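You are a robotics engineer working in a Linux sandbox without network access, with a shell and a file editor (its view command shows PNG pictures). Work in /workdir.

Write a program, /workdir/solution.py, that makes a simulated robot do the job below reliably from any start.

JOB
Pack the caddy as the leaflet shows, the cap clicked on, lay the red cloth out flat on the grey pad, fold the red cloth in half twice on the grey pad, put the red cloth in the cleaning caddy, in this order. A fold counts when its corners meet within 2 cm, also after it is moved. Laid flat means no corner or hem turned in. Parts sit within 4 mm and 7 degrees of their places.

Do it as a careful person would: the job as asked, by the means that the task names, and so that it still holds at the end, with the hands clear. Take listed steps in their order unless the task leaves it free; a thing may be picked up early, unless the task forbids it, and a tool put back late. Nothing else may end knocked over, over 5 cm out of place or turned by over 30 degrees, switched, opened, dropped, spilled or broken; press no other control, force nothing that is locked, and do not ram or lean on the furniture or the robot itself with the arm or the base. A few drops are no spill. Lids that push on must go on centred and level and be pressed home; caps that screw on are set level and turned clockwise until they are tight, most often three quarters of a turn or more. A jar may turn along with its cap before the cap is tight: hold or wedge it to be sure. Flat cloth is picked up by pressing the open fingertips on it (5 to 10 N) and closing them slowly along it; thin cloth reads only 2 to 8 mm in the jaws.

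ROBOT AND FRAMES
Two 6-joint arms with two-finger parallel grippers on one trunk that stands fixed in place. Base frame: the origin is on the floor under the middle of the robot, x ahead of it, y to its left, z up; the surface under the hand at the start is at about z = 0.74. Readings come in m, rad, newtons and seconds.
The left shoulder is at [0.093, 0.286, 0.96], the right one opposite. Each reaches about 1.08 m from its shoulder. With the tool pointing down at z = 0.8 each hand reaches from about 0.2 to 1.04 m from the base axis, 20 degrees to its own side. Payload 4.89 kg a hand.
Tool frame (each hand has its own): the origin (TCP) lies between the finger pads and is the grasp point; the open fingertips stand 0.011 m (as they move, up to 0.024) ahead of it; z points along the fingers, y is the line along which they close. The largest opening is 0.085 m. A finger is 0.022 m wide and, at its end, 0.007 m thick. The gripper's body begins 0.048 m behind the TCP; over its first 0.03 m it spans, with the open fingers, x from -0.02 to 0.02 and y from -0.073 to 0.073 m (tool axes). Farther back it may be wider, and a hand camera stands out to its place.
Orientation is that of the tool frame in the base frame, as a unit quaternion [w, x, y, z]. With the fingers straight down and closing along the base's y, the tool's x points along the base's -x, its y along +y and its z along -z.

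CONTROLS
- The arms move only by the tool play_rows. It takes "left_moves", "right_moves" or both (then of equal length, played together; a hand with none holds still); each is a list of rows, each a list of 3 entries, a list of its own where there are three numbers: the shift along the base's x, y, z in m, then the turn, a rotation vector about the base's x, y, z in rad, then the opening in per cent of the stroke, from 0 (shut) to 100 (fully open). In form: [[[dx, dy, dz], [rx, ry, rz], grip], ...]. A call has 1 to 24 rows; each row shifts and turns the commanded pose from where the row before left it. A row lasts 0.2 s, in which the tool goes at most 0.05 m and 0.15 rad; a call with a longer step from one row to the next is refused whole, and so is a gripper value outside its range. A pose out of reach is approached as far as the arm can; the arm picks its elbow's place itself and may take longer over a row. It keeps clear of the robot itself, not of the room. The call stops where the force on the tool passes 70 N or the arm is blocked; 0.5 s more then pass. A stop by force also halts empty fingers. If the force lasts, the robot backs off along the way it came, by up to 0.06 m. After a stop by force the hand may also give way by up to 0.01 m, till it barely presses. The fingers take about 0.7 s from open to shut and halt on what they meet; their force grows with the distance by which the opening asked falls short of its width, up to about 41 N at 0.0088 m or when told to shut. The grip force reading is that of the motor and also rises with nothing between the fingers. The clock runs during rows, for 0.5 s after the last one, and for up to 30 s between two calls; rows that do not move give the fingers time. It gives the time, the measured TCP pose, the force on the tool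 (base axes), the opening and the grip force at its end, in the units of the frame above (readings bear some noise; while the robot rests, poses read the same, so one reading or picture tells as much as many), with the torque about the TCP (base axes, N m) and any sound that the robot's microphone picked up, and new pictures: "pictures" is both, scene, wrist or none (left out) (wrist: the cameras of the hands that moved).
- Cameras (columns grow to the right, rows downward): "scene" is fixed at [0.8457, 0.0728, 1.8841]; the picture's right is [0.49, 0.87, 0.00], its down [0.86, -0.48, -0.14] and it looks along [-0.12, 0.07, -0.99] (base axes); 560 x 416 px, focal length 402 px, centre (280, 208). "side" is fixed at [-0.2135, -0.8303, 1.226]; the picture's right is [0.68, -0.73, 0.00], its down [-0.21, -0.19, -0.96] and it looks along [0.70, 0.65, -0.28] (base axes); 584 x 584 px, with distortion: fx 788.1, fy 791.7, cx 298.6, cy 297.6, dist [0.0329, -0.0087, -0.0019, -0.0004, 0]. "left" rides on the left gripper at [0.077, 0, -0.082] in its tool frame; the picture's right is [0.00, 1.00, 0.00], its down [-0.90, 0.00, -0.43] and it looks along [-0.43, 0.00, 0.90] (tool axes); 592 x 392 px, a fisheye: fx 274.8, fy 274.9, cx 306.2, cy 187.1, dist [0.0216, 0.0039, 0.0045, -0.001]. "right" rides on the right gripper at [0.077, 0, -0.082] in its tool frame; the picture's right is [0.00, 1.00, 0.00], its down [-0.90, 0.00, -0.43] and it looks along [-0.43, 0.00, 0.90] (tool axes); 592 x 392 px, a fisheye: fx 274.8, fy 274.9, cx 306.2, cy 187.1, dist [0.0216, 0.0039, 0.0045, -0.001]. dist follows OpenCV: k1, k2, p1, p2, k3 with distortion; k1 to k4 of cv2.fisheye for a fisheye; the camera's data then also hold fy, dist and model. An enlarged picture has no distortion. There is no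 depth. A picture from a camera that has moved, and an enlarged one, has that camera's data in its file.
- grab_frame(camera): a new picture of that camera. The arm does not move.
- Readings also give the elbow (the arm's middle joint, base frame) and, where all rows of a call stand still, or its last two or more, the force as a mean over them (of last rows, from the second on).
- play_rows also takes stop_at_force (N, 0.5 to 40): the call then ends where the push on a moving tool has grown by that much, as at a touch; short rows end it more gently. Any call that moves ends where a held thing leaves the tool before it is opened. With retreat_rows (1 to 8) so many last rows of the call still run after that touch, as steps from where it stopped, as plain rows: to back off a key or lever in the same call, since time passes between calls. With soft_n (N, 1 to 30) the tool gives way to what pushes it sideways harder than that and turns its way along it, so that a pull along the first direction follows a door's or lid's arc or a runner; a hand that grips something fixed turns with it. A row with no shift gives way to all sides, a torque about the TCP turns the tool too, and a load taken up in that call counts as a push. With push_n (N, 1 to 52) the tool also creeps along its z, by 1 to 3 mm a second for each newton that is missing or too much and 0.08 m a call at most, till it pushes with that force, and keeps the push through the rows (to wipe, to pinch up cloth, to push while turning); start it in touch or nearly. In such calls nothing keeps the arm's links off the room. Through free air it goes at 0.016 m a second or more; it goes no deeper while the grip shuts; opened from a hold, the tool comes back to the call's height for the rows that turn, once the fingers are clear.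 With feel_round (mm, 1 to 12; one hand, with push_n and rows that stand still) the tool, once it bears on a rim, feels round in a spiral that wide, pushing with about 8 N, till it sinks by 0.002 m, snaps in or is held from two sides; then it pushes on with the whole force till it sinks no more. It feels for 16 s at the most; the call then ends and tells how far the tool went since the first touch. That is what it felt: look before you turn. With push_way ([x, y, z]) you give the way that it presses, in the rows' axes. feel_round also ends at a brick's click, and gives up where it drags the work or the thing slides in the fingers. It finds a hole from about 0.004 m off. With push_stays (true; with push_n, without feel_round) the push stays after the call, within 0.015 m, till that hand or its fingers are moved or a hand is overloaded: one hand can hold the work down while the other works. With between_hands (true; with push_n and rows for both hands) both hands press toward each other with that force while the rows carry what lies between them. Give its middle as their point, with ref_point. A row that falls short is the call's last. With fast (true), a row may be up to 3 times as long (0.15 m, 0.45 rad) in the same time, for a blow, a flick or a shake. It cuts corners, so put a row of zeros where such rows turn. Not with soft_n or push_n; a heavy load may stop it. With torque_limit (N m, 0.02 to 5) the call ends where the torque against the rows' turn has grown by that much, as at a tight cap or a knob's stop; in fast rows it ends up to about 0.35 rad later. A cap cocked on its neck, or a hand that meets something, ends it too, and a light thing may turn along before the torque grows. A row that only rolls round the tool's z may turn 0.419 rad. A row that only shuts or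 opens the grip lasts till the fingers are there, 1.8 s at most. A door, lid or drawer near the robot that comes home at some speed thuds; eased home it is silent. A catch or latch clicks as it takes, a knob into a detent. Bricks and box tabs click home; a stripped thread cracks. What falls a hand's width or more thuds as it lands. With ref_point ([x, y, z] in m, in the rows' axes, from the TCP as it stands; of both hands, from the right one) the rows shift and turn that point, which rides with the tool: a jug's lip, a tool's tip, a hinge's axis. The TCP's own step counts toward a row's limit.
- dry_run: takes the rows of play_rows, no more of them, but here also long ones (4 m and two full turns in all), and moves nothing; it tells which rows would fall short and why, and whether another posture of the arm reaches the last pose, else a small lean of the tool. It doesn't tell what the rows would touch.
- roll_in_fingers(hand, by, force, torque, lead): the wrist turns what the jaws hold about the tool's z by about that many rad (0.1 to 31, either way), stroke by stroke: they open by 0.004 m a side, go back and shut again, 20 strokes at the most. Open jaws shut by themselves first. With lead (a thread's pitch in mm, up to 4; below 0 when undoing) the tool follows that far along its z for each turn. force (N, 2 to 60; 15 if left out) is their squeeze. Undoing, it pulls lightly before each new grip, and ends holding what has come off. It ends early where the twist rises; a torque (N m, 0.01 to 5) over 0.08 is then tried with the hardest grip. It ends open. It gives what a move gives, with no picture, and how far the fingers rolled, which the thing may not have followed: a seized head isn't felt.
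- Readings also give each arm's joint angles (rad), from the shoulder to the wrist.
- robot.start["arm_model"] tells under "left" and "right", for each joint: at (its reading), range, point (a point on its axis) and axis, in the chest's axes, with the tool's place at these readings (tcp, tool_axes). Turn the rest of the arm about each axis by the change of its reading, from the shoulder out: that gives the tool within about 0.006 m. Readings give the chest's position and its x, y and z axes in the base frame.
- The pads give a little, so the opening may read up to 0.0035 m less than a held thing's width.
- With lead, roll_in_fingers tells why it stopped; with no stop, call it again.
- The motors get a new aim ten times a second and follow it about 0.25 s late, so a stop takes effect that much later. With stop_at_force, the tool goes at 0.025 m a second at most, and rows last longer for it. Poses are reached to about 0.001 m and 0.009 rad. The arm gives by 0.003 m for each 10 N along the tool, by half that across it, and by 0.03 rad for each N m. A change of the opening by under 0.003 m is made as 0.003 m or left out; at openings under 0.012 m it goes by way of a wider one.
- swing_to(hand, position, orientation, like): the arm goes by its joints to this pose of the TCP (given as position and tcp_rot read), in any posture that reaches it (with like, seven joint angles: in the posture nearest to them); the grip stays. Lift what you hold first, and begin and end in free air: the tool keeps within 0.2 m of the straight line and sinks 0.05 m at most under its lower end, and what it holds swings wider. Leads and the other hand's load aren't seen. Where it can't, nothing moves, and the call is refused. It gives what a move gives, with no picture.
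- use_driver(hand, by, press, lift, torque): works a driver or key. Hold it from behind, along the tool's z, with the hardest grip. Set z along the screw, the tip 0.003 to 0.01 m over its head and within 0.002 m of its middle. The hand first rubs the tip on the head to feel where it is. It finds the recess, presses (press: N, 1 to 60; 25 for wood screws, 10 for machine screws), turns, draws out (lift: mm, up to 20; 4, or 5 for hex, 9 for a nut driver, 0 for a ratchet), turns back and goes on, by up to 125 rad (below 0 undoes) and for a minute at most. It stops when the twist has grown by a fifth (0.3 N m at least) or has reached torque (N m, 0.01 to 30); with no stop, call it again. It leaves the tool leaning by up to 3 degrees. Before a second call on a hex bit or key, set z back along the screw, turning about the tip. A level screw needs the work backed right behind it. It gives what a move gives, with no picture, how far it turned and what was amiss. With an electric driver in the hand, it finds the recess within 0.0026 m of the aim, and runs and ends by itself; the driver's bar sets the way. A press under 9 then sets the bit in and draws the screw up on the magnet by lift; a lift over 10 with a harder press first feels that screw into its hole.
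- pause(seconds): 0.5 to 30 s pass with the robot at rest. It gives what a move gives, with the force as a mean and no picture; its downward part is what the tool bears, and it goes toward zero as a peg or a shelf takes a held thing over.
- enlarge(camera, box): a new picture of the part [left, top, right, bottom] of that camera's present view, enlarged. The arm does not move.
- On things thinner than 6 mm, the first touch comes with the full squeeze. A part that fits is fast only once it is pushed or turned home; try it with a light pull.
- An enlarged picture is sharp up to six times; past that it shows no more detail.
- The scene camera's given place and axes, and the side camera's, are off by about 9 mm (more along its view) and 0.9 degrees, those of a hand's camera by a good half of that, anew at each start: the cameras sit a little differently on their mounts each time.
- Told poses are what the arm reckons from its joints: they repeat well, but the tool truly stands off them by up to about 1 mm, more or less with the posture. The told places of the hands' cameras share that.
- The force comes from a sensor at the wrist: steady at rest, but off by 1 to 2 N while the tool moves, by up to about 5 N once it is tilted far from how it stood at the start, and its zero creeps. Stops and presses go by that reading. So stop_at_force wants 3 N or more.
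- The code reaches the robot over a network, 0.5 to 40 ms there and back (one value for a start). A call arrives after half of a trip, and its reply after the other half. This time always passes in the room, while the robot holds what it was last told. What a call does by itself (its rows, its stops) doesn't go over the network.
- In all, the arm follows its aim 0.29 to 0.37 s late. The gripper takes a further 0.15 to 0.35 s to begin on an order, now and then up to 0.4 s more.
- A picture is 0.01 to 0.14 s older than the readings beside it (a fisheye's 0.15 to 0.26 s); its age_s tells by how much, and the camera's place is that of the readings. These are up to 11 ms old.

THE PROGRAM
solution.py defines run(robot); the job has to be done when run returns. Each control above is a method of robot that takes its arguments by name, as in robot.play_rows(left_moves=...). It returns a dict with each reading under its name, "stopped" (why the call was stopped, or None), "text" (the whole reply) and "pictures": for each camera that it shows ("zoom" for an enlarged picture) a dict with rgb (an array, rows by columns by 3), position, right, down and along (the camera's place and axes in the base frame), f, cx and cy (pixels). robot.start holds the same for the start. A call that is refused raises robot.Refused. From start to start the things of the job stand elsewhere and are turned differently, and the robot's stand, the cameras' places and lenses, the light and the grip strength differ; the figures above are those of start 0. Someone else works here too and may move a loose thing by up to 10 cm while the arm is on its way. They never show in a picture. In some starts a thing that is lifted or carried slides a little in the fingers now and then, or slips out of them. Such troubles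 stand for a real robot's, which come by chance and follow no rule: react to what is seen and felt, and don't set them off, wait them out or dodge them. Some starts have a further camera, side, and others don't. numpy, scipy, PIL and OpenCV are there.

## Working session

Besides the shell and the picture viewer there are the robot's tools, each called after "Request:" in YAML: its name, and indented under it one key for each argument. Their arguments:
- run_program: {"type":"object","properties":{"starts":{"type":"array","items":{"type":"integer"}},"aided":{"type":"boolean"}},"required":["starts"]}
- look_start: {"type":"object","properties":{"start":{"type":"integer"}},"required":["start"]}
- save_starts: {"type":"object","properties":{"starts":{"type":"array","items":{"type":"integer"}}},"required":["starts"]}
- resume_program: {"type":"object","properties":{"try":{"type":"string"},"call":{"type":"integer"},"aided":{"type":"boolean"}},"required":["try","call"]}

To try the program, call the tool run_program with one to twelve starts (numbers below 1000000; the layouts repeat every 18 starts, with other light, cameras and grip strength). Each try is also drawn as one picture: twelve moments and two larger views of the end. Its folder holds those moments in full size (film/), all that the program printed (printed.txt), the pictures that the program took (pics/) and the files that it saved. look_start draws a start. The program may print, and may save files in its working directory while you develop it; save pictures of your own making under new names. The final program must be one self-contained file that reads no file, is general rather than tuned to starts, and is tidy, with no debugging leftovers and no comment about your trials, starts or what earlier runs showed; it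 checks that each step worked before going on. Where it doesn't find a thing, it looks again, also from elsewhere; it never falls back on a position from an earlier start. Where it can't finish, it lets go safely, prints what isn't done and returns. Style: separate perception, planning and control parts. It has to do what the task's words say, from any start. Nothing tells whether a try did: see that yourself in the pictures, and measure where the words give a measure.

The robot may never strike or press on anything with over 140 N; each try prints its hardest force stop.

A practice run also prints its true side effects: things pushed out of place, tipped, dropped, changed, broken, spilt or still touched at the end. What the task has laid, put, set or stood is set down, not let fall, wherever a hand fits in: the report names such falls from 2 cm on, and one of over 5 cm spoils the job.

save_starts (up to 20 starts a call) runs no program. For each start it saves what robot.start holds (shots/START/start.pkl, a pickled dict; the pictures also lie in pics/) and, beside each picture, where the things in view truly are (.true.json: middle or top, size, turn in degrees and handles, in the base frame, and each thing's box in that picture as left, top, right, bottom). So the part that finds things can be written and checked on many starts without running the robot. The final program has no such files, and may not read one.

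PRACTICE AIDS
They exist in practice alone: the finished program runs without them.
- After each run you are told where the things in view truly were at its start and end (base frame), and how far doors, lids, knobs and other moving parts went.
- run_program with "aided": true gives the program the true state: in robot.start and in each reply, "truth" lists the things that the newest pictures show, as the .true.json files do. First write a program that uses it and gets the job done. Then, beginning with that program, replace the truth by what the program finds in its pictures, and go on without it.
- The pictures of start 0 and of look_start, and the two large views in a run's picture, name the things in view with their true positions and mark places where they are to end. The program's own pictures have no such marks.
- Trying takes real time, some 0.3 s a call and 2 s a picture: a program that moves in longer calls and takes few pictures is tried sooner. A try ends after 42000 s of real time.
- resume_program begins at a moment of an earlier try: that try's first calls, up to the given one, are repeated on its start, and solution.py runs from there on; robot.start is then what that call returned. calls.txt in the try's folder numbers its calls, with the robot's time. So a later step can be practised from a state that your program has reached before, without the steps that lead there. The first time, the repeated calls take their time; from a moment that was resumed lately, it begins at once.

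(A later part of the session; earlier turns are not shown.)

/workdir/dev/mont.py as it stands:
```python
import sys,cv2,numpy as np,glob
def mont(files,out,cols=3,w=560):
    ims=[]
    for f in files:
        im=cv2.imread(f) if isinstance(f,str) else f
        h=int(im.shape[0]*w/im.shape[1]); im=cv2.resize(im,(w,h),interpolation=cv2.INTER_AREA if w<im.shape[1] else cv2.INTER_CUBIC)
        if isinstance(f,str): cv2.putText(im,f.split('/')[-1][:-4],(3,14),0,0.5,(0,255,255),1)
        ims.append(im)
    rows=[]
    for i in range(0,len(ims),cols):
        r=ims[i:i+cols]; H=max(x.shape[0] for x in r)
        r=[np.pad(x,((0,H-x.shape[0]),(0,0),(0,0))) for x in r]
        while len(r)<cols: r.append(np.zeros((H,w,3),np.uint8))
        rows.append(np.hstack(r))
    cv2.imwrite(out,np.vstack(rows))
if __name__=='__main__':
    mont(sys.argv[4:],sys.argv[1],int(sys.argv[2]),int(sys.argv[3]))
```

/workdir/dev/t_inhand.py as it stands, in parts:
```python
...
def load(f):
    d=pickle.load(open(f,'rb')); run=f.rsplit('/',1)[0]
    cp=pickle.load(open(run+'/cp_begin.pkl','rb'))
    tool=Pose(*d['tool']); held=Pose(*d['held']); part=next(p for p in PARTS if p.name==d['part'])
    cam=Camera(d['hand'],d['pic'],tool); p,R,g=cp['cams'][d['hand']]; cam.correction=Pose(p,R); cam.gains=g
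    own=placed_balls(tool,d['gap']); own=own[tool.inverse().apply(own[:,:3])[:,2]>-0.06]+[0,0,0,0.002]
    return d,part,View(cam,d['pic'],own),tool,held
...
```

```bash
cd /workdir/runs; for n in 43 47 51; do echo == $n; sed -n '/corners off/,/TROUBLE afresh/p' 047_start$n/log.txt | grep -v "^overview" | cut -c1-200 | head -48; done
```

```text
== 43
  corners off 0.0033907793551245418
    t663.6 19  l [ 0.7942 -0.0318  0.8001] gap 70.5 gf 0 F [ 0.2 -0.1  0. ]  
    t665.8 4 {'stop_at_force': 5.0} l [ 0.7948 -0.0321  0.7637] gap 70.5 gf 0 F [ 0.2 -0.3  0.4]  
    t667.7 6 {'push_n': 3.0} l [ 0.7947 -0.0323  0.7601] gap 70.9 gf 0 F [-0.9  0.3  3.9]  
  press left F 3.9 off 16 z 0.7445
    t671.6 16  l [ 0.7248 -0.0353  0.7601] gap 70.9 gf 1 F [2.6 0.2 4.8]  
  SHOT shoved 0.22 [[649, -158, 749], [648, -153, 751], [653, -154, 753], [646, -153, 748]] 0.778 ['l gap 70.9 gf 2', 'r gap 22.4 gf 0']
    t673.7 1  l [ 0.7318 -0.036   0.7611] gap 70.5 gf 0 F [-0.5 -0.1  0.7]  
    t674.6 1  l [ 0.7331 -0.0356  0.8017] gap 70.9 gf 0 F [-0.3 -0.4  0.2]  
    t679.0 18  l [0.45   0.5001 1.0504] gap 70.5 gf 0 F [-0.3 -1.2 -0.5]  
SHEET 16  area 0.247 true 0.26 [[649, -158, 750], [648, -153, 751], [653, -153, 753], [646, -153, 748]] hems ['143/126', '151/123', '128/114', '101/93'] t680 real 2143
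  QUAD [[779, -83], [706, 43], [577, -32], [652, -159]] len [146. 149. 147. 148.] blunt [3. 1. 0. 1.] ragged 2
  jut -0.033918483504430386
    t685.7 19  l [ 0.7597 -0.0092  0.8004] gap 70.5 gf 0 F [-0.2 -0.3  0.9]  
    t687.9 4 {'stop_at_force': 5.0} l [ 0.7605 -0.0089  0.764 ] gap 70.5 gf 0 F [0.3 0.  0.3]  
    t689.8 6 {'push_n': 3.0} l [ 0.7609 -0.0091  0.7601] gap 70.9 gf 1 F [ 0.  -0.3  4. ]  
  press left F 4.0 off 32 z 0.7445
    t693.8 16  l [ 0.7244 -0.0152  0.7602] gap 70.9 gf 0 F [ 1.8 -0.8  3.2]  
  SHOT shoved 0.23 [[649, -158, 750], [649, -153, 751], [653, -153, 753], [646, -153, 748]] 0.778 ['l gap 70.9 gf 0', 'r gap 22.4 gf 0']
    t695.8 1  l [ 0.7316 -0.0152  0.7609] gap 70.5 gf 0 F [-0.4  0.   0.1]  
    t696.7 1  l [ 0.7325 -0.0161  0.8026] gap 70.5 gf 0 F [-0.7 -0.6  0. ]  
    t701.0 17  l [0.4501 0.5009 1.0514] gap 70.5 gf 0 F [-0.2 -0.5 -0.8]  
SHEET 17  area 0.225 true 0.24 [[649, -158, 750], [649, -153, 751], [652, -153, 753], [646, -153, 748]] hems ['126/111', '153/105', '104/94', '72/58'] t702 real 2200
  QUAD [[761, -93], [707, 43], [574, -29], [652, -159]] len [147. 151. 152. 128.] blunt [6. 6. 0. 0.] ragged 21
  jut -0.013188037000707808
    t707.2 19  l [ 0.7528 -0.0176  0.7991] gap 70.5 gf 0 F [-0.6  0.6  0.5]  
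    t709.4 3 {'stop_at_force': 5.0} l [ 0.7537 -0.0169  0.7643] gap 70.5 gf 0 F [-0.4 -0.4  0.5]  
    t711.3 6 {'push_n': 3.0} l [ 0.7541 -0.0168  0.7601] gap 70.9 gf 0 F [-1.1  0.1  4. ]  
  press left F 4.0 off -1 z 0.7445
    t715.3 16  l [ 0.7243 -0.0218  0.7601] gap 70.9 gf 1 F [ 1.3 -0.8  2.1]  
  SHOT shoved 0.23 [[649, -158, 750], [649, -153, 751], [652, -152, 753], [646, -153, 748]] 0.778 ['l gap 70.9 gf 1', 'r gap 22.4 gf 0']
    t717.3 1  l [ 0.7322 -0.0217  0.7609] gap 70.5 gf 0 F [-0.3 -0.1 -0.2]  
    t718.2 1  l [ 0.7328 -0.0221  0.8029] gap 70.9 gf 0 F [-0.3 -0.4 -0.3]  
    t722.4 17  l [0.45   0.4996 1.0491] gap 70.5 gf 0 F [-0.4 -0.7  0.1]  
SHEET 18  area 0.223 true 0.24 [[649, -158, 750], [649, -153, 751], [652, -152, 753], [646, -153, 748]] hems ['125/112', '149/101', '105/95', '71/58'] t723 real 2256
  QUAD [[759, -95], [707, 43], [573, -29], [652, -159]] len [147. 152. 152. 125.] blunt [4. 6. 0. 0.] ragged 21
  jut -0.010491202572220582
TROUBLE afresh the folded cloth does not come to the table's edge
  corners off 0.011788175881905201
    t1393.8 20  l [ 0.8026 -0.0505  0.7994] gap 69.9 gf 0 F [-0.6 -0.9 -0.2]  
    t1396.0 3 {'stop_at_force': 5.0} l [ 0.8027 -0.0503  0.7641] gap 69.9 gf 0 F [-0.4 -0.4  0.3]  
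    t1397.9 6 {'push_n': 3.0} l [ 0.8024 -0.0502  0.7604] gap 69.9 gf 1 F [-0.9 -0.3  3.6]  
  press left F 3.6 off 32 z 0.7445
    t1401.8 16  l [ 0.7239 -0.0535  0.7602] gap 70.5 gf 2 F [3.1 0.1 5.6]  
  SHOT shoved 0.24 [[575, -132, 737], [585, -114, 741], [579, -143, 747], [577, -130, 744]] 0.769 ['l gap 70.5 gf 1', 'r gap 22.4 gf 0']
    t1403.9 1  l [ 0.7286 -0.0524  0.7609] gap 69.9 gf 0 F [-0.5 -1.  -0.7]  
    t1404.8 1  l [ 0.7305 -0.0526  0.8036] gap 69.9 gf 0 F [-0.5 -0.3 -0.6]  
    t1409.2 18  l [0.4495 0.4995 1.0499] gap 69.9 gf 0 F [-0.5 -0.7 -0.5]  
== 47
  corners off 0.002704817756106973
    t918.1 18  l [0.793  0.0172 0.8004] gap 70.0 gf 0 F [-0.1  0.7  0.6]  
    t920.2 4 {'stop_at_force': 5.0} l [0.7928 0.0177 0.7635] gap 70.0 gf 0 F [-0.1  0.2  0.8]  
    t922.0 6 {'push_n': 3.0} l [0.7926 0.0175 0.7601] gap 70.0 gf 1 F [-0.9  0.8  4.7]  
  press left F 4.7 off -18 z 0.7443
    t925.8 16  l [0.7231 0.0131 0.7603] gap 70.0 gf 1 F [1.4 1.8 3.8]  
  SHOT shoved 0.22 [[641, -105, 754], [638, -102, 746], [643, -104, 752], [639, -99, 752]] 0.779 ['l gap 70.0 gf 1', 'r gap 22.4 gf 0']
    t927.7 1  l [0.7322 0.0136 0.7611] gap 70.0 gf 0 F [-0.3  0.1 -0.3]  
    t928.7 1  l [0.7316 0.0136 0.804 ] gap 70.0 gf 0 F [0.1 0.2 0. ]  
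    t932.7 17  l [0.4494 0.4999 1.0499] gap 70.0 gf 0 F [-0.3  0.1 -0.6]  
SHEET 30  area 0.241 true 0.26 [[642, -105, 755], [638, -102, 746], [643, -104, 752], [639, -99, 752]] hems ['148/136', '141/116', '121/105', '97/94'] t934 real 3655
  QUAD [[769, -38], [700, 91], [569, 20], [641, -108]] len [146. 149. 147. 146.] blunt [3. 2. 0. 1.] ragged 2
  jut -0.02385464980214741
    t938.5 17  l [0.7531 0.0375 0.7998] gap 70.0 gf 0 F [0.  0.9 0.1]  
    t940.5 4 {'stop_at_force': 5.0} l [0.7535 0.0369 0.7642] gap 70.0 gf 0 F [0.2 0.4 0.3]  
    t942.4 6 {'push_n': 3.0} l [0.7539 0.0368 0.7601] gap 70.4 gf 1 F [-0.2  0.2  4.1]  
  press left F 4.1 off 16 z 0.7444
    t946.2 16  l [0.7236 0.031  0.7604] gap 70.0 gf 1 F [1.3 0.9 3.1]  
  SHOT shoved 0.23 [[641, -104, 755], [639, -102, 746], [644, -104, 752], [640, -99, 752]] 0.776 ['l gap 70.0 gf 1', 'r gap 22.4 gf 0']
    t948.1 1  l [0.731  0.0308 0.7609] gap 70.0 gf 0 F [-0.3  0.5  0.3]  
    t949.0 1  l [0.7321 0.0313 0.803 ] gap 70.0 gf 0 F [ 0.2  0.1 -0.2]  
    t952.9 16  l [0.4501 0.5    1.0495] gap 70.0 gf 0 F [-0.1  0.1 -0.3]  
SHEET 31  area 0.237 true 0.26 [[642, -104, 756], [639, -102, 746], [644, -104, 752], [640, -99, 752]] hems ['147/133', '142/118', '125/112', '90/78'] t954 real 3718
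  QUAD [[765, -30], [690, 95], [562, 17], [642, -107]] len [147. 150. 148. 145.] blunt [3. 2. 0. 1.] ragged 3
  jut -0.020972493660514624
    t958.7 17  l [0.7452 0.042  0.7998] gap 70.0 gf 0 F [0.5 0.4 0.1]  
    t960.7 4 {'stop_at_force': 5.0} l [0.7454 0.0431 0.7643] gap 70.0 gf 0 F [0.  0.7 0.3]  
    t962.5 6 {'push_n': 3.0} l [0.7454 0.0432 0.76  ] gap 70.0 gf 0 F [-0.5  1.   4. ]  
  press left F 4.0 off -24 z 0.7442
    t966.3 16  l [0.7242 0.0374 0.7604] gap 70.0 gf 1 F [0.4 1.  3.1]  
  SHOT shoved 0.24 [[642, -103, 755], [640, -101, 746], [645, -103, 752], [641, -98, 752]] 0.774 ['l gap 70.0 gf 1', 'r gap 22.4 gf 0']
    t968.2 1  l [0.7319 0.038  0.761 ] gap 70.0 gf 0 F [0.  0.1 0. ]  
    t969.0 1  l [0.732  0.0369 0.8022] gap 70.0 gf 0 F [-0.1  0.5  0.2]  
    t972.8 16  l [0.4495 0.4984 1.0505] gap 70.0 gf 0 F [0.1 0.1 0.3]  
SHEET 32  area 0.232 true 0.26 [[643, -103, 756], [640, -101, 746], [645, -103, 752], [641, -98, 752]] hems ['147/132', '142/118', '101/86', '85/76'] t974 real 3766
  QUAD [[761, -22], [678, 98], [554, 15], [643, -106]] len [147. 149. 150. 145.] blunt [4. 2. 0. 0.] ragged 3
  jut -0.019448528634386675
TROUBLE afresh the folded cloth does not come to the table's edge
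== 51
  corners off 0.0008871057748979267
    t806.1 21  l [ 0.7994 -0.0825  0.8001] gap 70.3 gf 0 F [-0.2  0.5  0.5]  
    t808.3 4 {'stop_at_force': 5.0} l [ 0.7983 -0.0823  0.7642] gap 70.3 gf 0 F [0.2 0.9 0.7]  
    t810.1 6 {'push_n': 3.0} l [ 0.7982 -0.082   0.7612] gap 70.3 gf 0 F [0.1 1.  0.2]  
    t812.0 6 {'push_n': 3.0} l [ 0.7981 -0.0817  0.7595] gap 70.7 gf 0 F [-1.  -0.6  3. ]  
  press left F 3.0 off -6 z 0.7439
    t815.9 16  l [ 0.7269 -0.0788  0.76  ] gap 70.7 gf 0 F [2.4 1.1 3.2]  
  SHOT shoved 0.25 [[598, 21, 750], [607, 6, 761], [596, 26, 747], [596, 23, 748]] 0.767 ['l gap 70.7 gf 1', 'r gap 22.4 gf 0']
    t817.9 1  l [ 0.7353 -0.0787  0.7603] gap 70.3 gf 0 F [-0.1  0.3 -0.1]  
    t818.7 1  l [ 0.735  -0.0792  0.8024] gap 70.3 gf 0 F [0.  0.4 0.3]  
    t823.2 19  l [0.4496 0.4997 1.0492] gap 70.3 gf 0 F [0.  0.1 0.5]  
SHEET 23  area 0.237 true 0.26 [[598, 21, 750], [607, 6, 762], [596, 26, 747], [596, 23, 748]] hems ['297/200', '125/108'] t824 real 3276
  QUAD [[713, -149], [744, -4], [592, 25], [592, -125]] len [149. 155. 150. 123.] blunt [2. 6. 0. 0.] ragged 4
  jut 0.0059065091253391044
    t830.0 20  l [ 0.7486 -0.0812  0.8007] gap 70.3 gf 0 F [0.2 0.7 0.6]  
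    t832.1 4 {'stop_at_force': 5.0} l [ 0.7487 -0.0811  0.7626] gap 70.3 gf 0 F [-0.1  0.8  0.7]  
    t834.0 6 {'push_n': 3.0} l [ 0.7488 -0.0813  0.7597] gap 70.7 gf 0 F [-0.6  0.7  4. ]  
  press left F 4.0 off 3 z 0.7441
    t837.9 16  l [ 0.7279 -0.0777  0.7597] gap 70.7 gf 1 F [1.  0.4 3.8]  
  SHOT shoved 0.25 [[594, 20, 748], [602, 5, 761], [592, 25, 745], [592, 22, 746]] 0.763 ['l gap 70.7 gf 1', 'r gap 22.4 gf 0']
    t839.9 1  l [ 0.7351 -0.0789  0.7604] gap 70.3 gf 0 F [-0.4  0.3  0.3]  
    t840.7 1  l [ 0.7358 -0.0777  0.803 ] gap 70.3 gf 0 F [-0.7  1.2  0.2]  
    t845.2 19  l [0.4498 0.4987 1.0495] gap 70.3 gf 0 F [-0.2  0.4 -0.4]  
SHEET 24  area 0.232 true 0.26 [[595, 20, 748], [603, 5, 761], [592, 25, 745], [592, 22, 747]] hems ['148/126', '122/103', '148/81'] t846 real 3331
  QUAD [[711, -149], [741, -3], [592, 23], [592, -127]] len [149. 150. 150. 121.] blunt [2. 5. 0. 0.] ragged 3
  jut 0.009030743538701397
    t851.6 20  l [ 0.7465 -0.0807  0.7996] gap 70.3 gf 0 F [0.3 0.5 1. ]  
    t853.7 3 {'stop_at_force': 5.0} l [ 0.7474 -0.0793  0.7631] gap 70.3 gf 0 F [-0.3  0.2  0.9]  
    t855.6 6 {'push_n': 3.0} l [ 0.7473 -0.0794  0.7599] gap 70.3 gf 0 F [0.2 0.6 0.8]  
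    t857.5 6 {'push_n': 3.0} l [ 0.7474 -0.0793  0.7596] gap 70.7 gf 0 F [0.2 1.2 3.4]  
  press left F 3.4 off -54 z 0.7440
    t861.4 16  l [ 0.7264 -0.0767  0.7597] gap 70.7 gf 1 F [1.8 0.3 3.2]  
  SHOT shoved 0.25 [[592, 20, 748], [600, 4, 761], [590, 25, 745], [590, 22, 746]] 0.763 ['l gap 70.7 gf 1', 'r gap 22.4 gf 0']
    t863.3 1  l [ 0.7344 -0.078   0.7612] gap 70.3 gf 0 F [-0.8  0.4 -0.3]  
    t864.2 1  l [ 0.7364 -0.0774  0.8022] gap 70.3 gf 0 F [-0.6  0.6 -0.1]  
    t868.9 20  l [0.4489 0.4998 1.0493] gap 70.3 gf 0 F [-0.2  0.5  0.2]  
SHEET 25  area 0.230 true 0.26 [[592, 20, 748], [600, 4, 761], [590, 25, 745], [590, 22, 746]] hems ['143/126', '121/103', '153/81'] t870 real 3396
  QUAD [[711, -148], [738, -2], [592, 22], [592, -127]] len [149. 148. 150. 121.] blunt [2. 5. 0. 0.] ragged 3
  jut 0.011292290103970731
TROUBLE afresh the folded cloth does not come to the table's edge
```

```bash
cd /workdir/runs; ls 047_start43 | grep "tip1[4-8]\|sheet1[4-8].png"; ls 047_start51 | grep "tip2[1-5]\|sheet2[0-5].png"; cd ../dev; python3 mont.py ../v/a.png 4 420 ../runs/047_start43/sheet15.png ../runs/047_start43/tip15*shoved* ../runs/047_start43/sheet16.png ../runs/047_start43/sheet17.png ../runs/047_start51/sheet22.png ../runs/047_start51/tip22*shoved* ../runs/047_start51/sheet23.png ../runs/047_start51/sheet25.png; grep -n "joint 4 at its end" ../runs/047_start4[06]/log.txt | cut -c1-420 | head; python3 - <<'EOF'
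import pickle
st=pickle.load(open('/workdir/shots/0/start.pkl','rb'))
print(st['arm_model']['right']['range'],st['arm_model']['right']['at'],st['arm_model']['right']['axis'])
EOF
```

```text
sheet14.png
sheet15.png
sheet16.png
sheet17.png
sheet18.png
tip15_006_side_shoved.png
tip16_007_side_shoved.png
tip17_008_side_shoved.png
sheet20.png
sheet21.png
sheet22.png
sheet23.png
sheet24.png
sheet25.png
tip22_006_side_shoved.png
tip23_007_side_shoved.png
tip24_008_side_shoved.png
../runs/047_start40/log.txt:729:    t1403.8 22  r [ 0.5365 -0.1382  0.7788] gap 50.4 gf 0 F [-0.2 -1.7  1.4]  ['right hand out of reach, approached as far as the arm can: row 19 (row 19: joint 4 at its end (1 is at the shoulder); short by 0.008 m and 0.035 rad)', 'stops so far: 1, the hardest at 84 N']
../runs/047_start40/log.txt:730:    t1404.7 6 {'stop_at_force': 6.0} r [ 0.5396 -0.1344  0.7758] gap 50.4 gf 0 F [-0.7 -1.9  1.6]  ['right hand out of reach, approached as far as the arm can: row 1 (row 1: joint 4 at its end (1 is at the shoulder); short by 0.005 m and 0.035 rad)', 'stops so far: 1, the hardest at 84 N']
../runs/047_start40/log.txt:733:    t1407.5 6  r [ 0.534  -0.1334  0.7785] gap 50.4 gf 0 F [-0.2 -1.7  1.4]  ['right hand out of reach, approached as far as the arm can: row 1 (row 1: joint 4 at its end (1 is at the shoulder); short by 0.008 m and 0.0 rad)', 'stops so far: 1, the hardest at 84 N']
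../runs/047_start46/log.txt:642:    t923.5 22  r [ 0.5352 -0.1304  0.7756] gap 49.6 gf 0 F [ 3.7 -2.3 -2.5]  ['right hand out of reach, approached as far as the arm can: row 20 (row 20: joint 4 at its end (1 is at the shoulder); short by 0.021 m and 0.122 rad)']
../runs/047_start46/log.txt:643:    t925.6 6 {'stop_at_force': 6.0} r [ 0.5404 -0.121   0.77  ] gap 49.6 gf 0 F [ 2.7 -1.8 -2.9]  ['right hand out of reach, approached as far as the arm can: row 2 (row 2: joint 4 at its end (1 is at the shoulder); short by 0.009 m and 0.07 rad)']
../runs/047_start46/log.txt:646:    t928.3 6  r [ 0.5354 -0.1213  0.7721] gap 49.6 gf 0 F [ 3.2 -1.7 -3.2]  ['right hand out of reach, approached as far as the arm can: row 1 (row 1: joint 4 at its end (1 is at the shoulder); short by 0.008 m and 0.0 rad)']
../runs/047_start46/log.txt:894:    t1451.3 22  r [ 0.5383 -0.1397  0.7811] gap 49.6 gf 0 F [ 3.  -1.3 -3.1]  ['right hand out of reach, approached as far as the arm can: row 19 (row 19: joint 4 at its end (1 is at the shoulder); short by 0.006 m and 0.035 rad)']
../runs/047_start46/log.txt:895:    t1452.2 6 {'stop_at_force': 6.0} r [ 0.5404 -0.1348  0.7777] gap 49.6 gf 0 F [ 2.4 -1.6 -2.5]  ['right hand out of reach, approached as far as the arm can: row 1 (row 1: joint 4 at its end (1 is at the shoulder); short by 0.005 m and 0.035 rad)']
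../runs/047_start46/log.txt:898:    t1454.8 6  r [ 0.5361 -0.1344  0.7799] gap 49.6 gf 0 F [ 2.3 -2.3 -2.8]  ['right hand out of reach, approached as far as the arm can: row 1 (row 1: joint 4 at its end (1 is at the shoulder); short by 0.008 m and 0.0 rad)']
[[-2.96706, 2.96706], [-1.65806, 1.95477], [0.0, 0.0], [0.03491, 2.86234], [-1.15192, 4.76475], [-2.96706, 2.96706], [-3.05433, 3.05433]] [0.22113, 0.18413, 0.0, 1.57551, 1.75999, 1.57097, 0.22218] [[0.0, 0.0, 1.0], [-0.2194, 0.9756, 0.0], [0.0, 0.0, 0.0], [-0.2194, 0.9756, 0.0], [0.2194, -0.9756, 0.0], [-0.9756, -0.2194, -0.0004], [0.0004, -0.0001, -1.0]]
```

View /workdir/v/a.png

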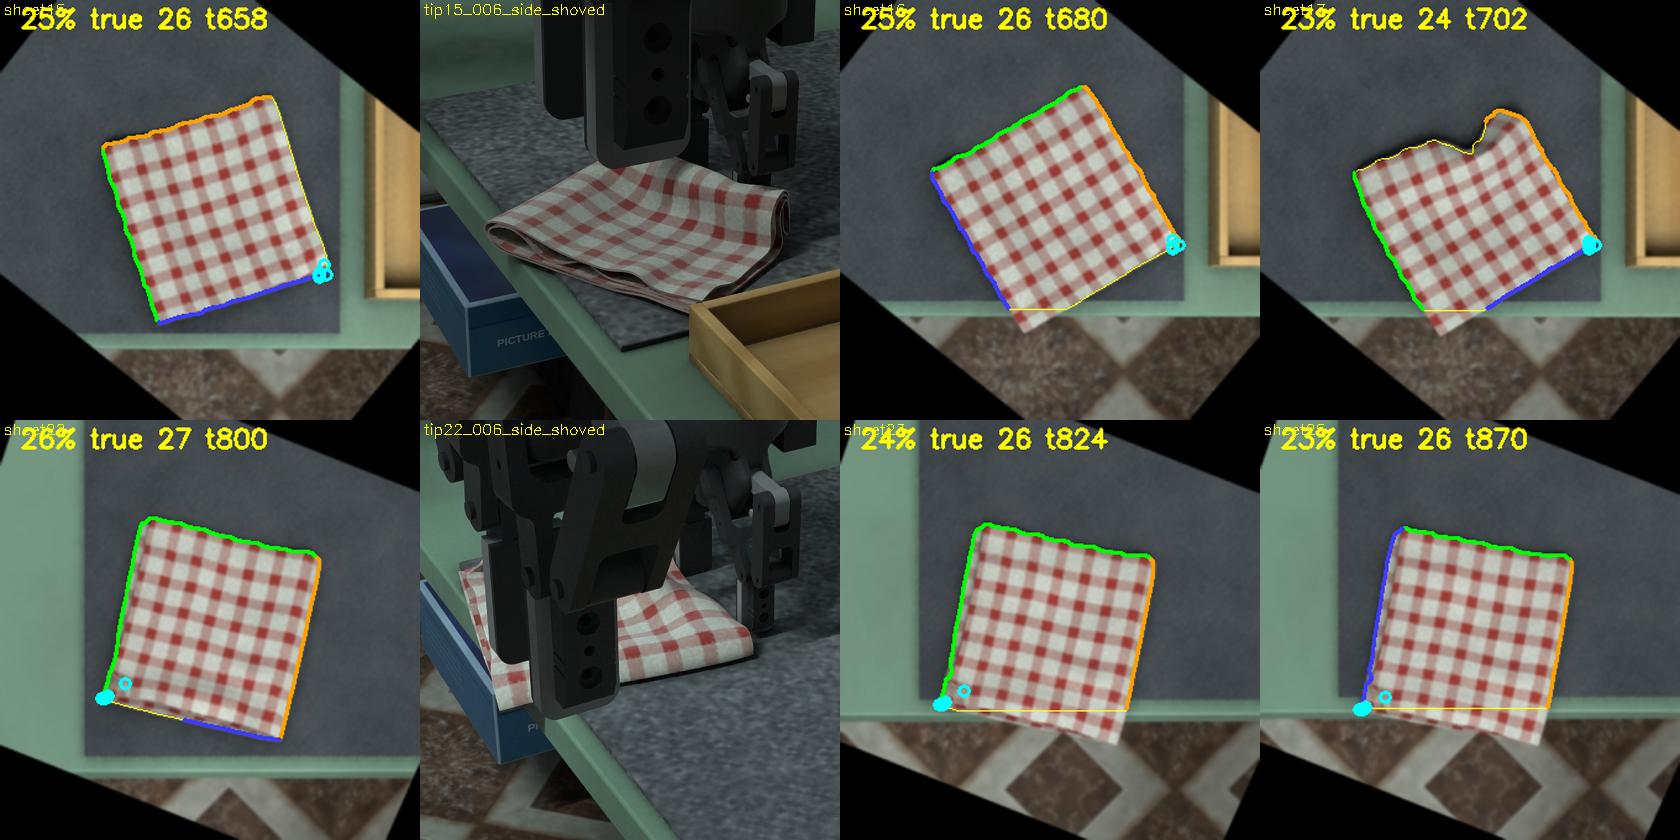

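```bash
cd /workdir/runs; for n in 42 48; do echo == $n; sed -n '/ jut/,/TROUBLE afresh/p' 047_start$n/log.txt | grep -v "^overview" | cut -c1-200 | head -30; ls 047_start$n | grep "stowed.png\|side_down\|ferry"; done; for n in 39 41 53 43; do grep -h -B4 "^STOWED" 047_start$n/log.txt | cut -c1-200; done
```

```text
== 42
  jut 0.021890114108744196
    t736.4 30  r [ 0.5849 -0.0327  0.8122] gap 50.4 gf 0 F [1.6 1.1 1.5]  
    t738.2 30  r [0.5517 0.0321 0.7383] gap 50.4 gf 0 F [1.7 0.8 0.5]  
    t741.4 6 {'stop_at_force': 6.0} r [0.6141 0.0247 0.7382] gap 50.4 gf 0 F [1.2 0.9 0.2]  
    t755.0 8  r [0.6127 0.0248 0.7437] gap 12.8 gf 0 F [0.9 1.1 0.9]  
    t760.7 1  r [0.6127 0.0248 0.7437] gap 4.8 gf 7 F [1.3 1.8 1.8]  
  PINCHED ['r gap 4.8 gf 7']
  SHOT clamp 0.25 [[628, 68, 739], [635, 76, 744], [643, 78, 743], [627, 66, 743]] 0.765 ['l gap 70.1 gf 0', 'r gap 4.8 gf 7']
    t767.3 28  r [ 0.7562 -0.1728  0.915 ] gap 4.8 gf 6 F [0.4 0.5 0.4]  
    t768.7 28  r [ 0.7698 -0.2469  0.9166] gap 4.8 gf 6 F [ 0.9  0.9 -0.3]  
  SHOT ferry 0.08 [[728, -258, 908], [715, -248, 897], [716, -258, 898], [728, -251, 908]] 0.909 ['l gap 70.1 gf 0', 'r gap 4.8 gf 6']
  tracked 1.0 err [-1.5 -0.7  0.8] yaw -0.2/-90.0
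    t774.4 19  r [ 0.7707 -0.4602  0.7757] gap 5.6 gf 10 F [0.4 2.3 1. ]  
  SHOT down 0.25 [[729, -461, 760], [715, -453, 760], [714, -457, 756], [729, -459, 763]] 0.77 ['l gap 70.1 gf 0', 'r gap 5.6 gf 10']
    t776.9 3  r [ 0.7696 -0.4596  0.7798] gap 21.6 gf 0 F [-0.1  0.4 -0.5]  
    t778.8 6  r [ 0.7701 -0.4779  0.7995] gap 21.6 gf 0 F [ 0.7  0.3 -0.9]  
    t779.7 1  r [ 0.7698 -0.4777  0.8399] gap 21.6 gf 0 F [ 0.   0.1 -1. ]  
    t782.6 11  r [ 0.4494 -0.4996  1.0503] gap 21.6 gf 0 F [1.3 0.  0.8]  
SHEET 17  area 0.223 true 0.26 [[730, -467, 747], [717, -455, 750], [714, -458, 747], [730, -467, 749]] hems ['142/111', '155/111', '108/101', '77/56'] t784 real 2526
  QUAD [[864, -464], [863, -311], [714, -315], [712, -467]] len [153. 149. 152. 152.] blunt [1. 0. 4. 9.] ragged 7
  SHOT stowed 0.26 [[730, -467, 747], [717, -455, 750], [714, -458, 747], [730, -467, 749]] 0.767 ['l gap 70.1 gf 0', 'r gap 21.6 gf 0']
STOWED pairs 01 18 12 5 23 18 30 2 02 18 13 18
CHECKPOINT stowed t 785.4 pics 94 real 2529
TROUBLE afresh the cloth does not lie inside the tray
  jut 0.021293044614418055
    t1571.7 30  r [ 0.5851 -0.0314  0.8117] gap 49.6 gf 0 F [1.5 1.2 0.8]  
    t1573.5 30  r [0.5524 0.0332 0.7375] gap 49.6 gf 0 F [1.7 1.1 1.6]  
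    t1576.7 6 {'stop_at_force': 6.0} r [0.6137 0.0254 0.7385] gap 49.6 gf 0 F [1.  1.3 1.1]  
Traceback (most recent call last):
  File "solution.py", line 3144, in run
tip11_001_side_down.png
tip16_009_side_ferry.png
tip16_010_side_down.png
tip17_011_side_stowed.png
tip46_012_side_down.png
== 48
  jut 0.021509255265811572
    t1318.6 33  r [ 0.5544 -0.0143  0.8561] gap 49.9 gf 0 F [-0.3 -1.6 -2. ]  
    t1321.0 33  r [0.5043 0.0787 0.7363] gap 49.9 gf 0 F [-0.6 -2.7 -2.7]  
    t1324.1 6 {'stop_at_force': 6.0} r [0.5652 0.0702 0.7375] gap 49.9 gf 0 F [-0.3 -1.8 -2.7]  
    t1333.7 8  r [0.5642 0.071  0.7434] gap 14.0 gf 0 F [-0.6 -1.5 -2.7]  
    t1339.3 1  r [0.5642 0.0709 0.7435] gap 5.2 gf 3 F [-0.9 -2.2 -2.9]  
  PINCHED ['r gap 5.2 gf 3']
  SHOT clamp 0.26 [[581, 119, 746], [581, 115, 762], [585, 120, 756], [579, 111, 754]] 0.762 ['l gap 69.9 gf 0', 'r gap 5.2 gf 4']
    t1345.9 28  r [ 0.7064 -0.1261  0.9143] gap 5.2 gf 3 F [-0.5 -0.7 -0.8]  
    t1347.3 28  r [ 0.7192 -0.1979  0.9152] gap 5.2 gf 3 F [ 0.  -1.2  0. ]  
  SHOT ferry 0.08 [[670, -201, 905], [671, -179, 902], [667, -184, 899], [677, -187, 905]] 0.909 ['l gap 69.9 gf 0', 'r gap 5.2 gf 3']
  tracked 0.82 err [-2.8 -1.1 -0.7] yaw -0.5/-90.0
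    t1352.9 19  r [ 0.7185 -0.4098  0.7736] gap 6.0 gf 6 F [0.4 1.2 1.2]  
  SHOT down 0.26 [[670, -410, 759], [667, -399, 771], [664, -403, 763], [676, -402, 769]] 0.771 ['l gap 69.9 gf 0', 'r gap 6.0 gf 5']
    t1355.2 3  r [ 0.7183 -0.4111  0.7789] gap 22.1 gf 0 F [-0.4 -0.1 -0.8]  
    t1357.1 6  r [ 0.7178 -0.4272  0.7986] gap 22.1 gf 0 F [-0.7  0.  -0.4]  
    t1357.9 1  r [ 0.718  -0.4278  0.8386] gap 22.1 gf 0 F [-0.1  0.3  0.3]  
    t1360.6 10  r [ 0.4493 -0.4995  1.0493] gap 22.1 gf 0 F [-0.4 -0.6 -0.3]  
SHEET 49  area 0.211 true 0.26 [[671, -418, 753], [669, -406, 769], [665, -406, 764], [682, -413, 765]] hems ['209/130', '153/120', '146/93'] t1362 real 5515
  QUAD [[809, -415], [805, -267], [656, -265], [667, -423]] len [148. 150. 159. 142.] blunt [2. 0. 8. 6.] ragged 6
  SHOT stowed 0.26 [[671, -418, 753], [669, -406, 769], [665, -406, 764], [682, -413, 765]] 0.769 ['l gap 69.9 gf 0', 'r gap 22.1 gf 0']
STOWED pairs 01 20 12 6 23 18 30 17 02 17 13 15
CHECKPOINT stowed t 1363.1 pics 150 real 5518
TROUBLE afresh the cloth does not lie inside the tray
tip43_001_side_down.png
tip48_009_side_ferry.png
tip48_010_side_down.png
tip49_011_side_stowed.png
overview caddy err [-0.7 -2.3 -0.7] yaw 0.6/-90.0 heap (array([ 0.74  , -0.335 ,  0.7698]), array([0.0775, 0.0725, 0.03  ]))
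SHEET 15  area 0.262 true 0.27 [[671, -414, 751], [680, -415, 747], [669, -404, 751], [673, -404, 751]] hems ['177/139', '152/111', '118/96', '79/41'] t768 real 2542
  QUAD [[820, -408], [809, -261], [663, -258], [669, -418]] len [148. 146. 160. 151.] blunt [3. 1. 9. 6.] ragged 7
  SHOT stowed 0.27 [[671, -414, 751], [680, -415, 747], [669, -404, 751], [673, -404, 751]] 0.763 ['l gap 70.3 gf 0', 'r gap 22.0 gf 0']
STOWED pairs 01 10 12 16 23 4 30 10 02 10 13 14
overview caddy err [-2.8  0.5  0.4] yaw -0.4/-90.0 heap (array([ 0.7826, -0.3806,  0.77  ]), array([0.0735, 0.075 , 0.03  ]))
SHEET 27  area 0.252 true 0.26 [[730, -462, 748], [728, -462, 750], [723, -458, 752], [725, -451, 753]] hems ['151/140', '145/123', '147/104'] t942 real 3664
  QUAD [[865, -448], [850, -300], [701, -314], [723, -463]] len [149. 150. 151. 143.] blunt [2. 3. 6. 3.] ragged 4
  SHOT stowed 0.26 [[730, -462, 748], [728, -462, 750], [723, -458, 752], [725, -451, 753]] 0.764 ['l gap 70.8 gf 0', 'r gap 22.3 gf 0']
STOWED pairs 01 3 12 7 23 7 30 13 02 9 13 12
overview caddy err [ 0.2 -0.3  0.3] yaw -0.2/-90.0 heap (array([ 0.79  , -0.3425,  0.7698]), array([0.075 , 0.0725, 0.03  ]))
SHEET 17  area 0.254 true 0.27 [[719, -413, 749], [726, -421, 749], [723, -422, 747], [723, -412, 754]] hems ['150/133', '143/128', '149/127', '146/126'] t740 real 2427
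  QUAD [[866, -422], [863, -271], [715, -270], [722, -421]] len [151. 148. 151. 144.] blunt [4. 1. 5. 1.] ragged 4
  SHOT stowed 0.27 [[719, -413, 749], [726, -421, 749], [723, -422, 747], [723, -412, 754]] 0.763 ['l gap 70.8 gf 0', 'r gap 22.4 gf 0']
STOWED pairs 01 11 12 4 23 12 30 6 02 10 13 11
overview caddy err [ 2.3 -0.3  0.2] yaw 0.1/-90.0 heap (array([ 0.7473, -0.2946,  0.7702]), array([0.0757, 0.0728, 0.03  ]))
SHEET 51  area 0.247 true 0.25 [[803, -371, 759], [787, -362, 755], [816, -361, 754], [820, -357, 747]] hems ['243/178', '151/133', '134/95'] t1447 real 6360
  QUAD [[821, -374], [818, -226], [679, -219], [673, -373]] len [149. 139. 154. 147.] blunt [10.  5.  4.  3.] ragged 8
  SHOT stowed 0.25 [[803, -371, 759], [787, -362, 755], [816, -361, 754], [820, -357, 747]] 0.771 ['l gap 69.9 gf 0', 'r gap 22.4 gf 0']
STOWED pairs 01 19 12 29 23 9 30 25 02 17 13 34
```

```bash
cd /workdir/dev; R=../runs/047_start; python3 mont.py ../v/a.png 4 420 ${R}42/sheet17.png ${R}42/tip17_011* ${R}48/sheet49.png ${R}48/tip49_011* ${R}43/sheet51.png ${R}43/tip51*stowed* ${R}39/sheet15.png ${R}41/sheet27.png; grep -n "class Caddy" -A32 src/30_fixtures.py
```

```text
83:class Caddy:
84-    """The caddy; its frame lies under its middle, with x toward the block of sockets."""
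85-
86-    SIZE, BLOCK, HEIGHT = (0.28, 0.224), 0.07, 0.042
87-    WALL, WALL_HEIGHT, FLOOR, SOCKET_DEPTH = 0.007, 0.028, 0.006, 0.034
88-    TRAY_MIDDLE = np.array([-0.031, 0.0, FLOOR])
89-    ROUND_SOCKET = np.array([0.105, 0.068, HEIGHT])
90-    WIDE_SOCKET = np.array([0.105, -0.003, HEIGHT])
91-    SMALL_SOCKET = np.array([0.105, -0.072, HEIGHT])
92-
93-    @classmethod
94-    def edges(cls, eye):
95-        edges = (Edges.ring(cls.ROUND_SOCKET, 0.022, BRIGHT, inward=True)
96-                 + Edges.frame(cls.WIDE_SOCKET, (0.047, 0.027), BRIGHT, 0.003, inward=True)
97-                 + Edges.frame(cls.SMALL_SOCKET, (0.018, 0.018), BRIGHT, 0.002, inward=True))
98-        top = Edges.frame(np.array([0.105, 0.0, cls.HEIGHT]), (cls.BLOCK, cls.SIZE[1]), WOODEN)
99-        top = top.only((top.outward[:, 0] > -0.5) & (((eye - top.points) * top.outward).sum(1) < 0))
100-        foot = Edges.frame(np.zeros(3), cls.SIZE, WOODEN, 0.008)
101-        return edges + top + foot.only(((eye - foot.points) * foot.outward).sum(1) > 0.02)
102-
103-    @classmethod
104-    def spot(cls, view, table):
105-        plan = Plan(at_height(WORK_AREA[0], table + 0.025), WORK_AREA[1], 0.005)
106-        colours = Colours(plan.picture(view))
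107-        score, pose = best_rectangle(plan, colours.wood, ~colours.wood, cls.SIZE,
108-                                     np.radians(np.arange(-90, 90, 4)))
109-        if score < 0.65:
110-            return None
111-        guesses = [Pose(at_height(pose.p, table), pose.R @ turn(UP * a)) for a in (0, math.pi)]
112-        return max((cls.refine(g, [view], 0.02) for g in guesses), key=lambda fit: fit[1])[0]
113-
114-    @classmethod
115-    def refine(cls, pose, views, reach=0.005):
```

View /workdir/v/a.png

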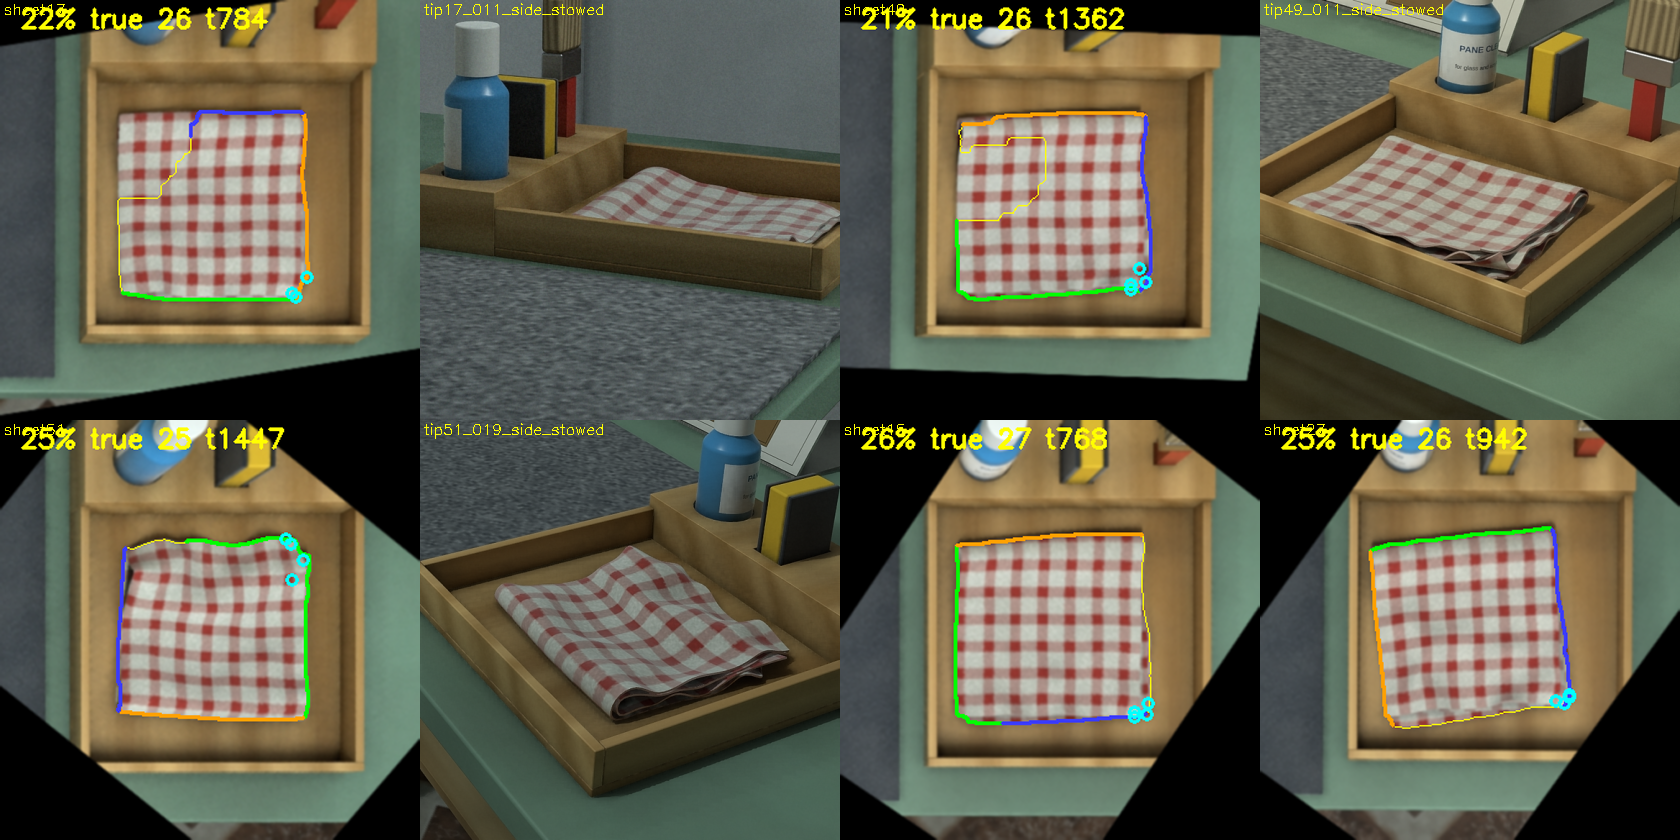

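```bash
cd /workdir/runs; for n in 42 48; do grep -h -B5 "^STOWED" 047_start$n/log.txt | grep overview | cut -c1-200; done; grep -h "^overview caddy" 047_start*/log.txt | awk '{print}' | python3 -c "
import sys,re
n=0
for l in sys.stdin:
    m=re.search(r'err \[(.*?)\] yaw (.*?)/',l)
    if m:
        e=list(map(float,m.group(1).split())); n+=1
        if max(map(abs,e))>6 or abs(float(m.group(2)))>2: print(l[:150].rstrip())
print(n)"; sed -n 114,181p ../dev/src/30_fixtures.py; sed -n 1,82p ../dev/src/30_fixtures.py
```

```text
overview caddy err [ 62.5 -35.   -0.1] yaw 89.9/-90.0 heap (array([ 0.785 , -0.3875,  0.7699]), array([0.075 , 0.0725, 0.03  ]))
overview caddy err [ 36.7 -29.8  -0.6] yaw 89.5/-90.0 heap (array([ 0.73  , -0.34  ,  0.7694]), array([0.0775, 0.0725, 0.03  ]))
overview caddy err [ 62.5 -35.   -0.1] yaw 89.9/-90.0 heap (array([ 0.785 , -0.3875,  0.7699]), array([0.075 , 0.0725, 0.03  ]))
overview caddy err [ 36.7 -29.8  -0.6] yaw 89.5/-90.0 heap (array([ 0.73  , -0.34  ,  0.7694]), array([0.0775, 0.0725, 0.03  ]))
overview caddy err [ 35.3 -29.8  -0.7] yaw 89.5/-90.0 heap (array([ 0.73  , -0.34  ,  0.7694]), array([0.0775, 0.0725, 0.03  ]))
290
    @classmethod
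    def refine(cls, pose, views, reach=0.005):
        return fit_pose(cls, pose, views, [reach, reach, 0.0007, 0, 0, 4 * reach],
                        [r for r in (0.02, 0.01, 0.005, 0.0025, 0.0015) if r <= reach])

    @classmethod
    def boxes(cls, pose):
        (length, width), wall, high = cls.SIZE, cls.WALL, cls.WALL_HEIGHT
        shapes = [((0.105, 0, cls.HEIGHT / 2), (cls.BLOCK, width, cls.HEIGHT)),
                  (((wall - length) / 2, 0, high / 2), (wall, width, high)),
                  ((0, (width - wall) / 2, high / 2), (length, wall, high)),
                  ((0, (wall - width) / 2, high / 2), (length, wall, high))]
        return [Box(pose @ Pose(middle), size) for middle, size in shapes]


def spot_leaflet(view, pad):
    """A box round the leaflet, which leans back from its lower edge behind the pad."""
    plan = Plan(pad.apply([0.3, 0.0, -Pad.THICKNESS]), (0.4, 1.1), 0.004)
    colours = Colours(plan.picture(view))
    white = colours.grey & (colours.level > 1.45 * np.median(colours.level[colours.green]))
    white = cv2.morphologyEx(white.astype(np.uint8), cv2.MORPH_CLOSE, np.ones((3, 3)))
    labels, count = ndimage.label(white)
    sizes = np.bincount(labels.ravel(), minlength=2)[1:]
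    foot, yaw, width = pad.apply([Pad.SIDE / 2, 0.0, 0.0]), 0.0, 0.7
    if count and sizes.max() * plan.step ** 2 > 0.01:
        sheet = labels == 1 + sizes.argmax()
        rows = np.flatnonzero(sheet.any(1))
        front = plan.point(np.column_stack([sheet[rows].argmax(1), rows]))
        best = 0
        for angle in np.radians(np.arange(-35, 36, 1.0)):
            depth = front @ heading(angle)
            near = depth < np.sort(depth)[4] + 0.007
            if near.sum() > max(best, 40):
                best, side = near.sum(), front[near] @ heading(angle + math.pi / 2)
                foot = (np.sort(depth)[4] * heading(angle)
                        + (side.min() + side.max()) / 2 * heading(angle + math.pi / 2))
                yaw, width = angle, np.ptp(side) + 0.02
    leaning = Pose(at_height(foot, plan.z), turn(UP * yaw) @ turn([0.0, 0.55, 0.0]))
    return Box(leaning @ Pose([0.05, 0.0, 0.16]), (0.1, width, 0.38))


def spot_table(view, pad):
    """The outline of the green table, as far as the view shows it or the pad lies on it."""
    plan = Plan(at_height(WORK_AREA[0], pad.p[2] - Pad.THICKNESS), WORK_AREA[1], 0.005)
    green = Colours(plan.picture(view)).green & plan.seen(view)
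    green = cv2.morphologyEx(green.astype(np.uint8), cv2.MORPH_OPEN, np.ones((5, 5)))
    labels, _ = ndimage.label(green)
    large = np.flatnonzero(np.bincount(labels.ravel()) * plan.step ** 2 > 0.02)
    under_pad = pad.apply((Pad.SIDE / 2 + 0.008) * np.array(brick((-1, 1), (-1, 1), (0,))))
    return ConvexHull(np.vstack([plan.points[np.isin(labels, large) & (labels > 0)], under_pad])[:, :2]).equations


def within(outline, points, margin=0.0):
    return (np.asarray(points)[..., :2] @ outline[:, :2].T + outline[:, 2] < margin).all(-1)


def spot_heap(view, table, outline):
    """A box round the cloth, however it lies."""
    plan = Plan(at_height(WORK_AREA[0], table + 0.015), WORK_AREA[1], 0.005)
    pink = Colours(plan.picture(view)).rosy & plan.seen(view) & within(outline, plan.points, -0.01)
    labels, _ = ndimage.label(cv2.morphologyEx(pink.astype(np.uint8), cv2.MORPH_CLOSE, np.ones((7, 7))))
    sizes = np.bincount(labels.ravel(), minlength=2)[1:]
    if sizes.max() * plan.step ** 2 < 0.003:
        return None
    cells = np.argwhere(labels == 1 + sizes.argmax())[:, ::-1].astype(np.float32)
    middle, size, angle = cv2.minAreaRect(cells)
    return Box(Pose(at_height(plan.point(middle), table + 0.03), turn(UP * math.radians(angle))),
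               np.append(np.array(size) * plan.step, 0.06))
# ======================================================================================
# Perception: the pad, the caddy and the leaflet
# ======================================================================================

TABLE_HEIGHT = 0.74
WORK_AREA = ((0.9, 0.0, TABLE_HEIGHT), (0.9, 1.7))


def best_rectangle(plan, inside, around, size, yaws):
    """The level pose of a rectangle that is full of one mask and ringed by another."""
    reach = int(np.hypot(*size) / 2 / plan.step) + 8
    grid = np.stack(np.meshgrid(*[np.arange(-reach, reach + 1)] * 2), -1) * plan.step
    best = (-1.0, None)
    for yaw in yaws:
        beyond = (np.abs(grid @ turn(UP * yaw)[:2, :2]) - np.array(size) / 2).max(-1)
        body, ring = beyond < 0, (beyond > 0) & (beyond < 0.015)
        score = sum(share * cv2.filter2D(mask.astype(np.float32), -1,
                                         (kernel / kernel.sum()).astype(np.float32),
                                         borderType=cv2.BORDER_CONSTANT)
                    for share, mask, kernel in ((0.6, inside, body), (0.4, around, ring)))
        _, top, _, cell = cv2.minMaxLoc(score)
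        if top > best[0]:
            best = (top, Pose(plan.point(cell), turn(UP * yaw)))
    return best


class Pad:
    """The grey pad; its frame lies in the middle of its top."""

    SIDE, THICKNESS = 0.356, 0.004

    @classmethod
    def edges(cls, eye):
        edges = Edges.frame(np.zeros(3), [cls.SIDE] * 2, NOT_GREEN, 0.008)
        flank_shows = ((eye - edges.points) * edges.outward).sum(1) > 0
        edges.points[flank_shows, 2] = -cls.THICKNESS
        return edges

    @classmethod
    def spot(cls, view):
        plan = Plan(*WORK_AREA, 0.005)
        colours = Colours(plan.picture(view))
        score, pose = best_rectangle(plan, colours.dark & plan.seen(view), colours.green,
                                     [cls.SIDE] * 2, np.radians(np.arange(-45, 45, 3)))
        return pose.raised(cls.THICKNESS) if score > 0.6 else None


def calibrate(pad, views, pad_doubt, height_doubt=1e-5):
    """Fits the pad's pose, and the way each camera sits on its mount, to views of the pad.

    Returns the pose and, for each view, the share of the pad's outline that fits."""
    cameras = list({v.camera.name: v.camera for v in views}.values())
    before = {c.name: c.correction for c in cameras}
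    doubt = np.concatenate([[pad_doubt, pad_doubt, height_doubt, 4 * pad_doubt]] + [
        [0.004] * 3 + [0.008] * 3 if c.name in HANDS else [0.01] * 3 + [0.02] * 3 for c in cameras])

    def unpack(x):
        return (pad.nudged(np.array([x[0], x[1], x[2], 0, 0, x[3]])),
                {c.name: before[c.name].nudged(x[4 + 6 * i:10 + 6 * i])
                 for i, c in enumerate(cameras)})

    def misses(x):
        pose, corrections = unpack(x)
        return np.concatenate([m.misses(pose, m.view.told @ corrections[m.view.camera.name])
                               for m in matches])

    x, pose = np.zeros(len(doubt)), pad
    for reach in (0.022, 0.014, 0.008, 0.004, 0.003):
        matches = [Matches(v, pose, Pad.edges(pose.inverse().apply(v.pose.p)), reach) for v in views]
        x = solve(misses, doubt, x, 0.4 * reach)
        pose, corrections = unpack(x)
        for camera in cameras:
            camera.correction = corrections[camera.name]
    return pose, [(np.abs(m.misses(pose)) < 0.0012).sum() / max(m.tried, 1) for m in matches]


def aim_camera(view, seen, true):
    """Turns the view's camera on its mount so that what it saw at one point lies at another."""
    a, b = (unit(view.pose.inverse().apply(p)) for p in (seen, true))
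    view.camera.correction = view.camera.correction @ Pose(np.zeros(3), turn(np.cross(a, b)))
```

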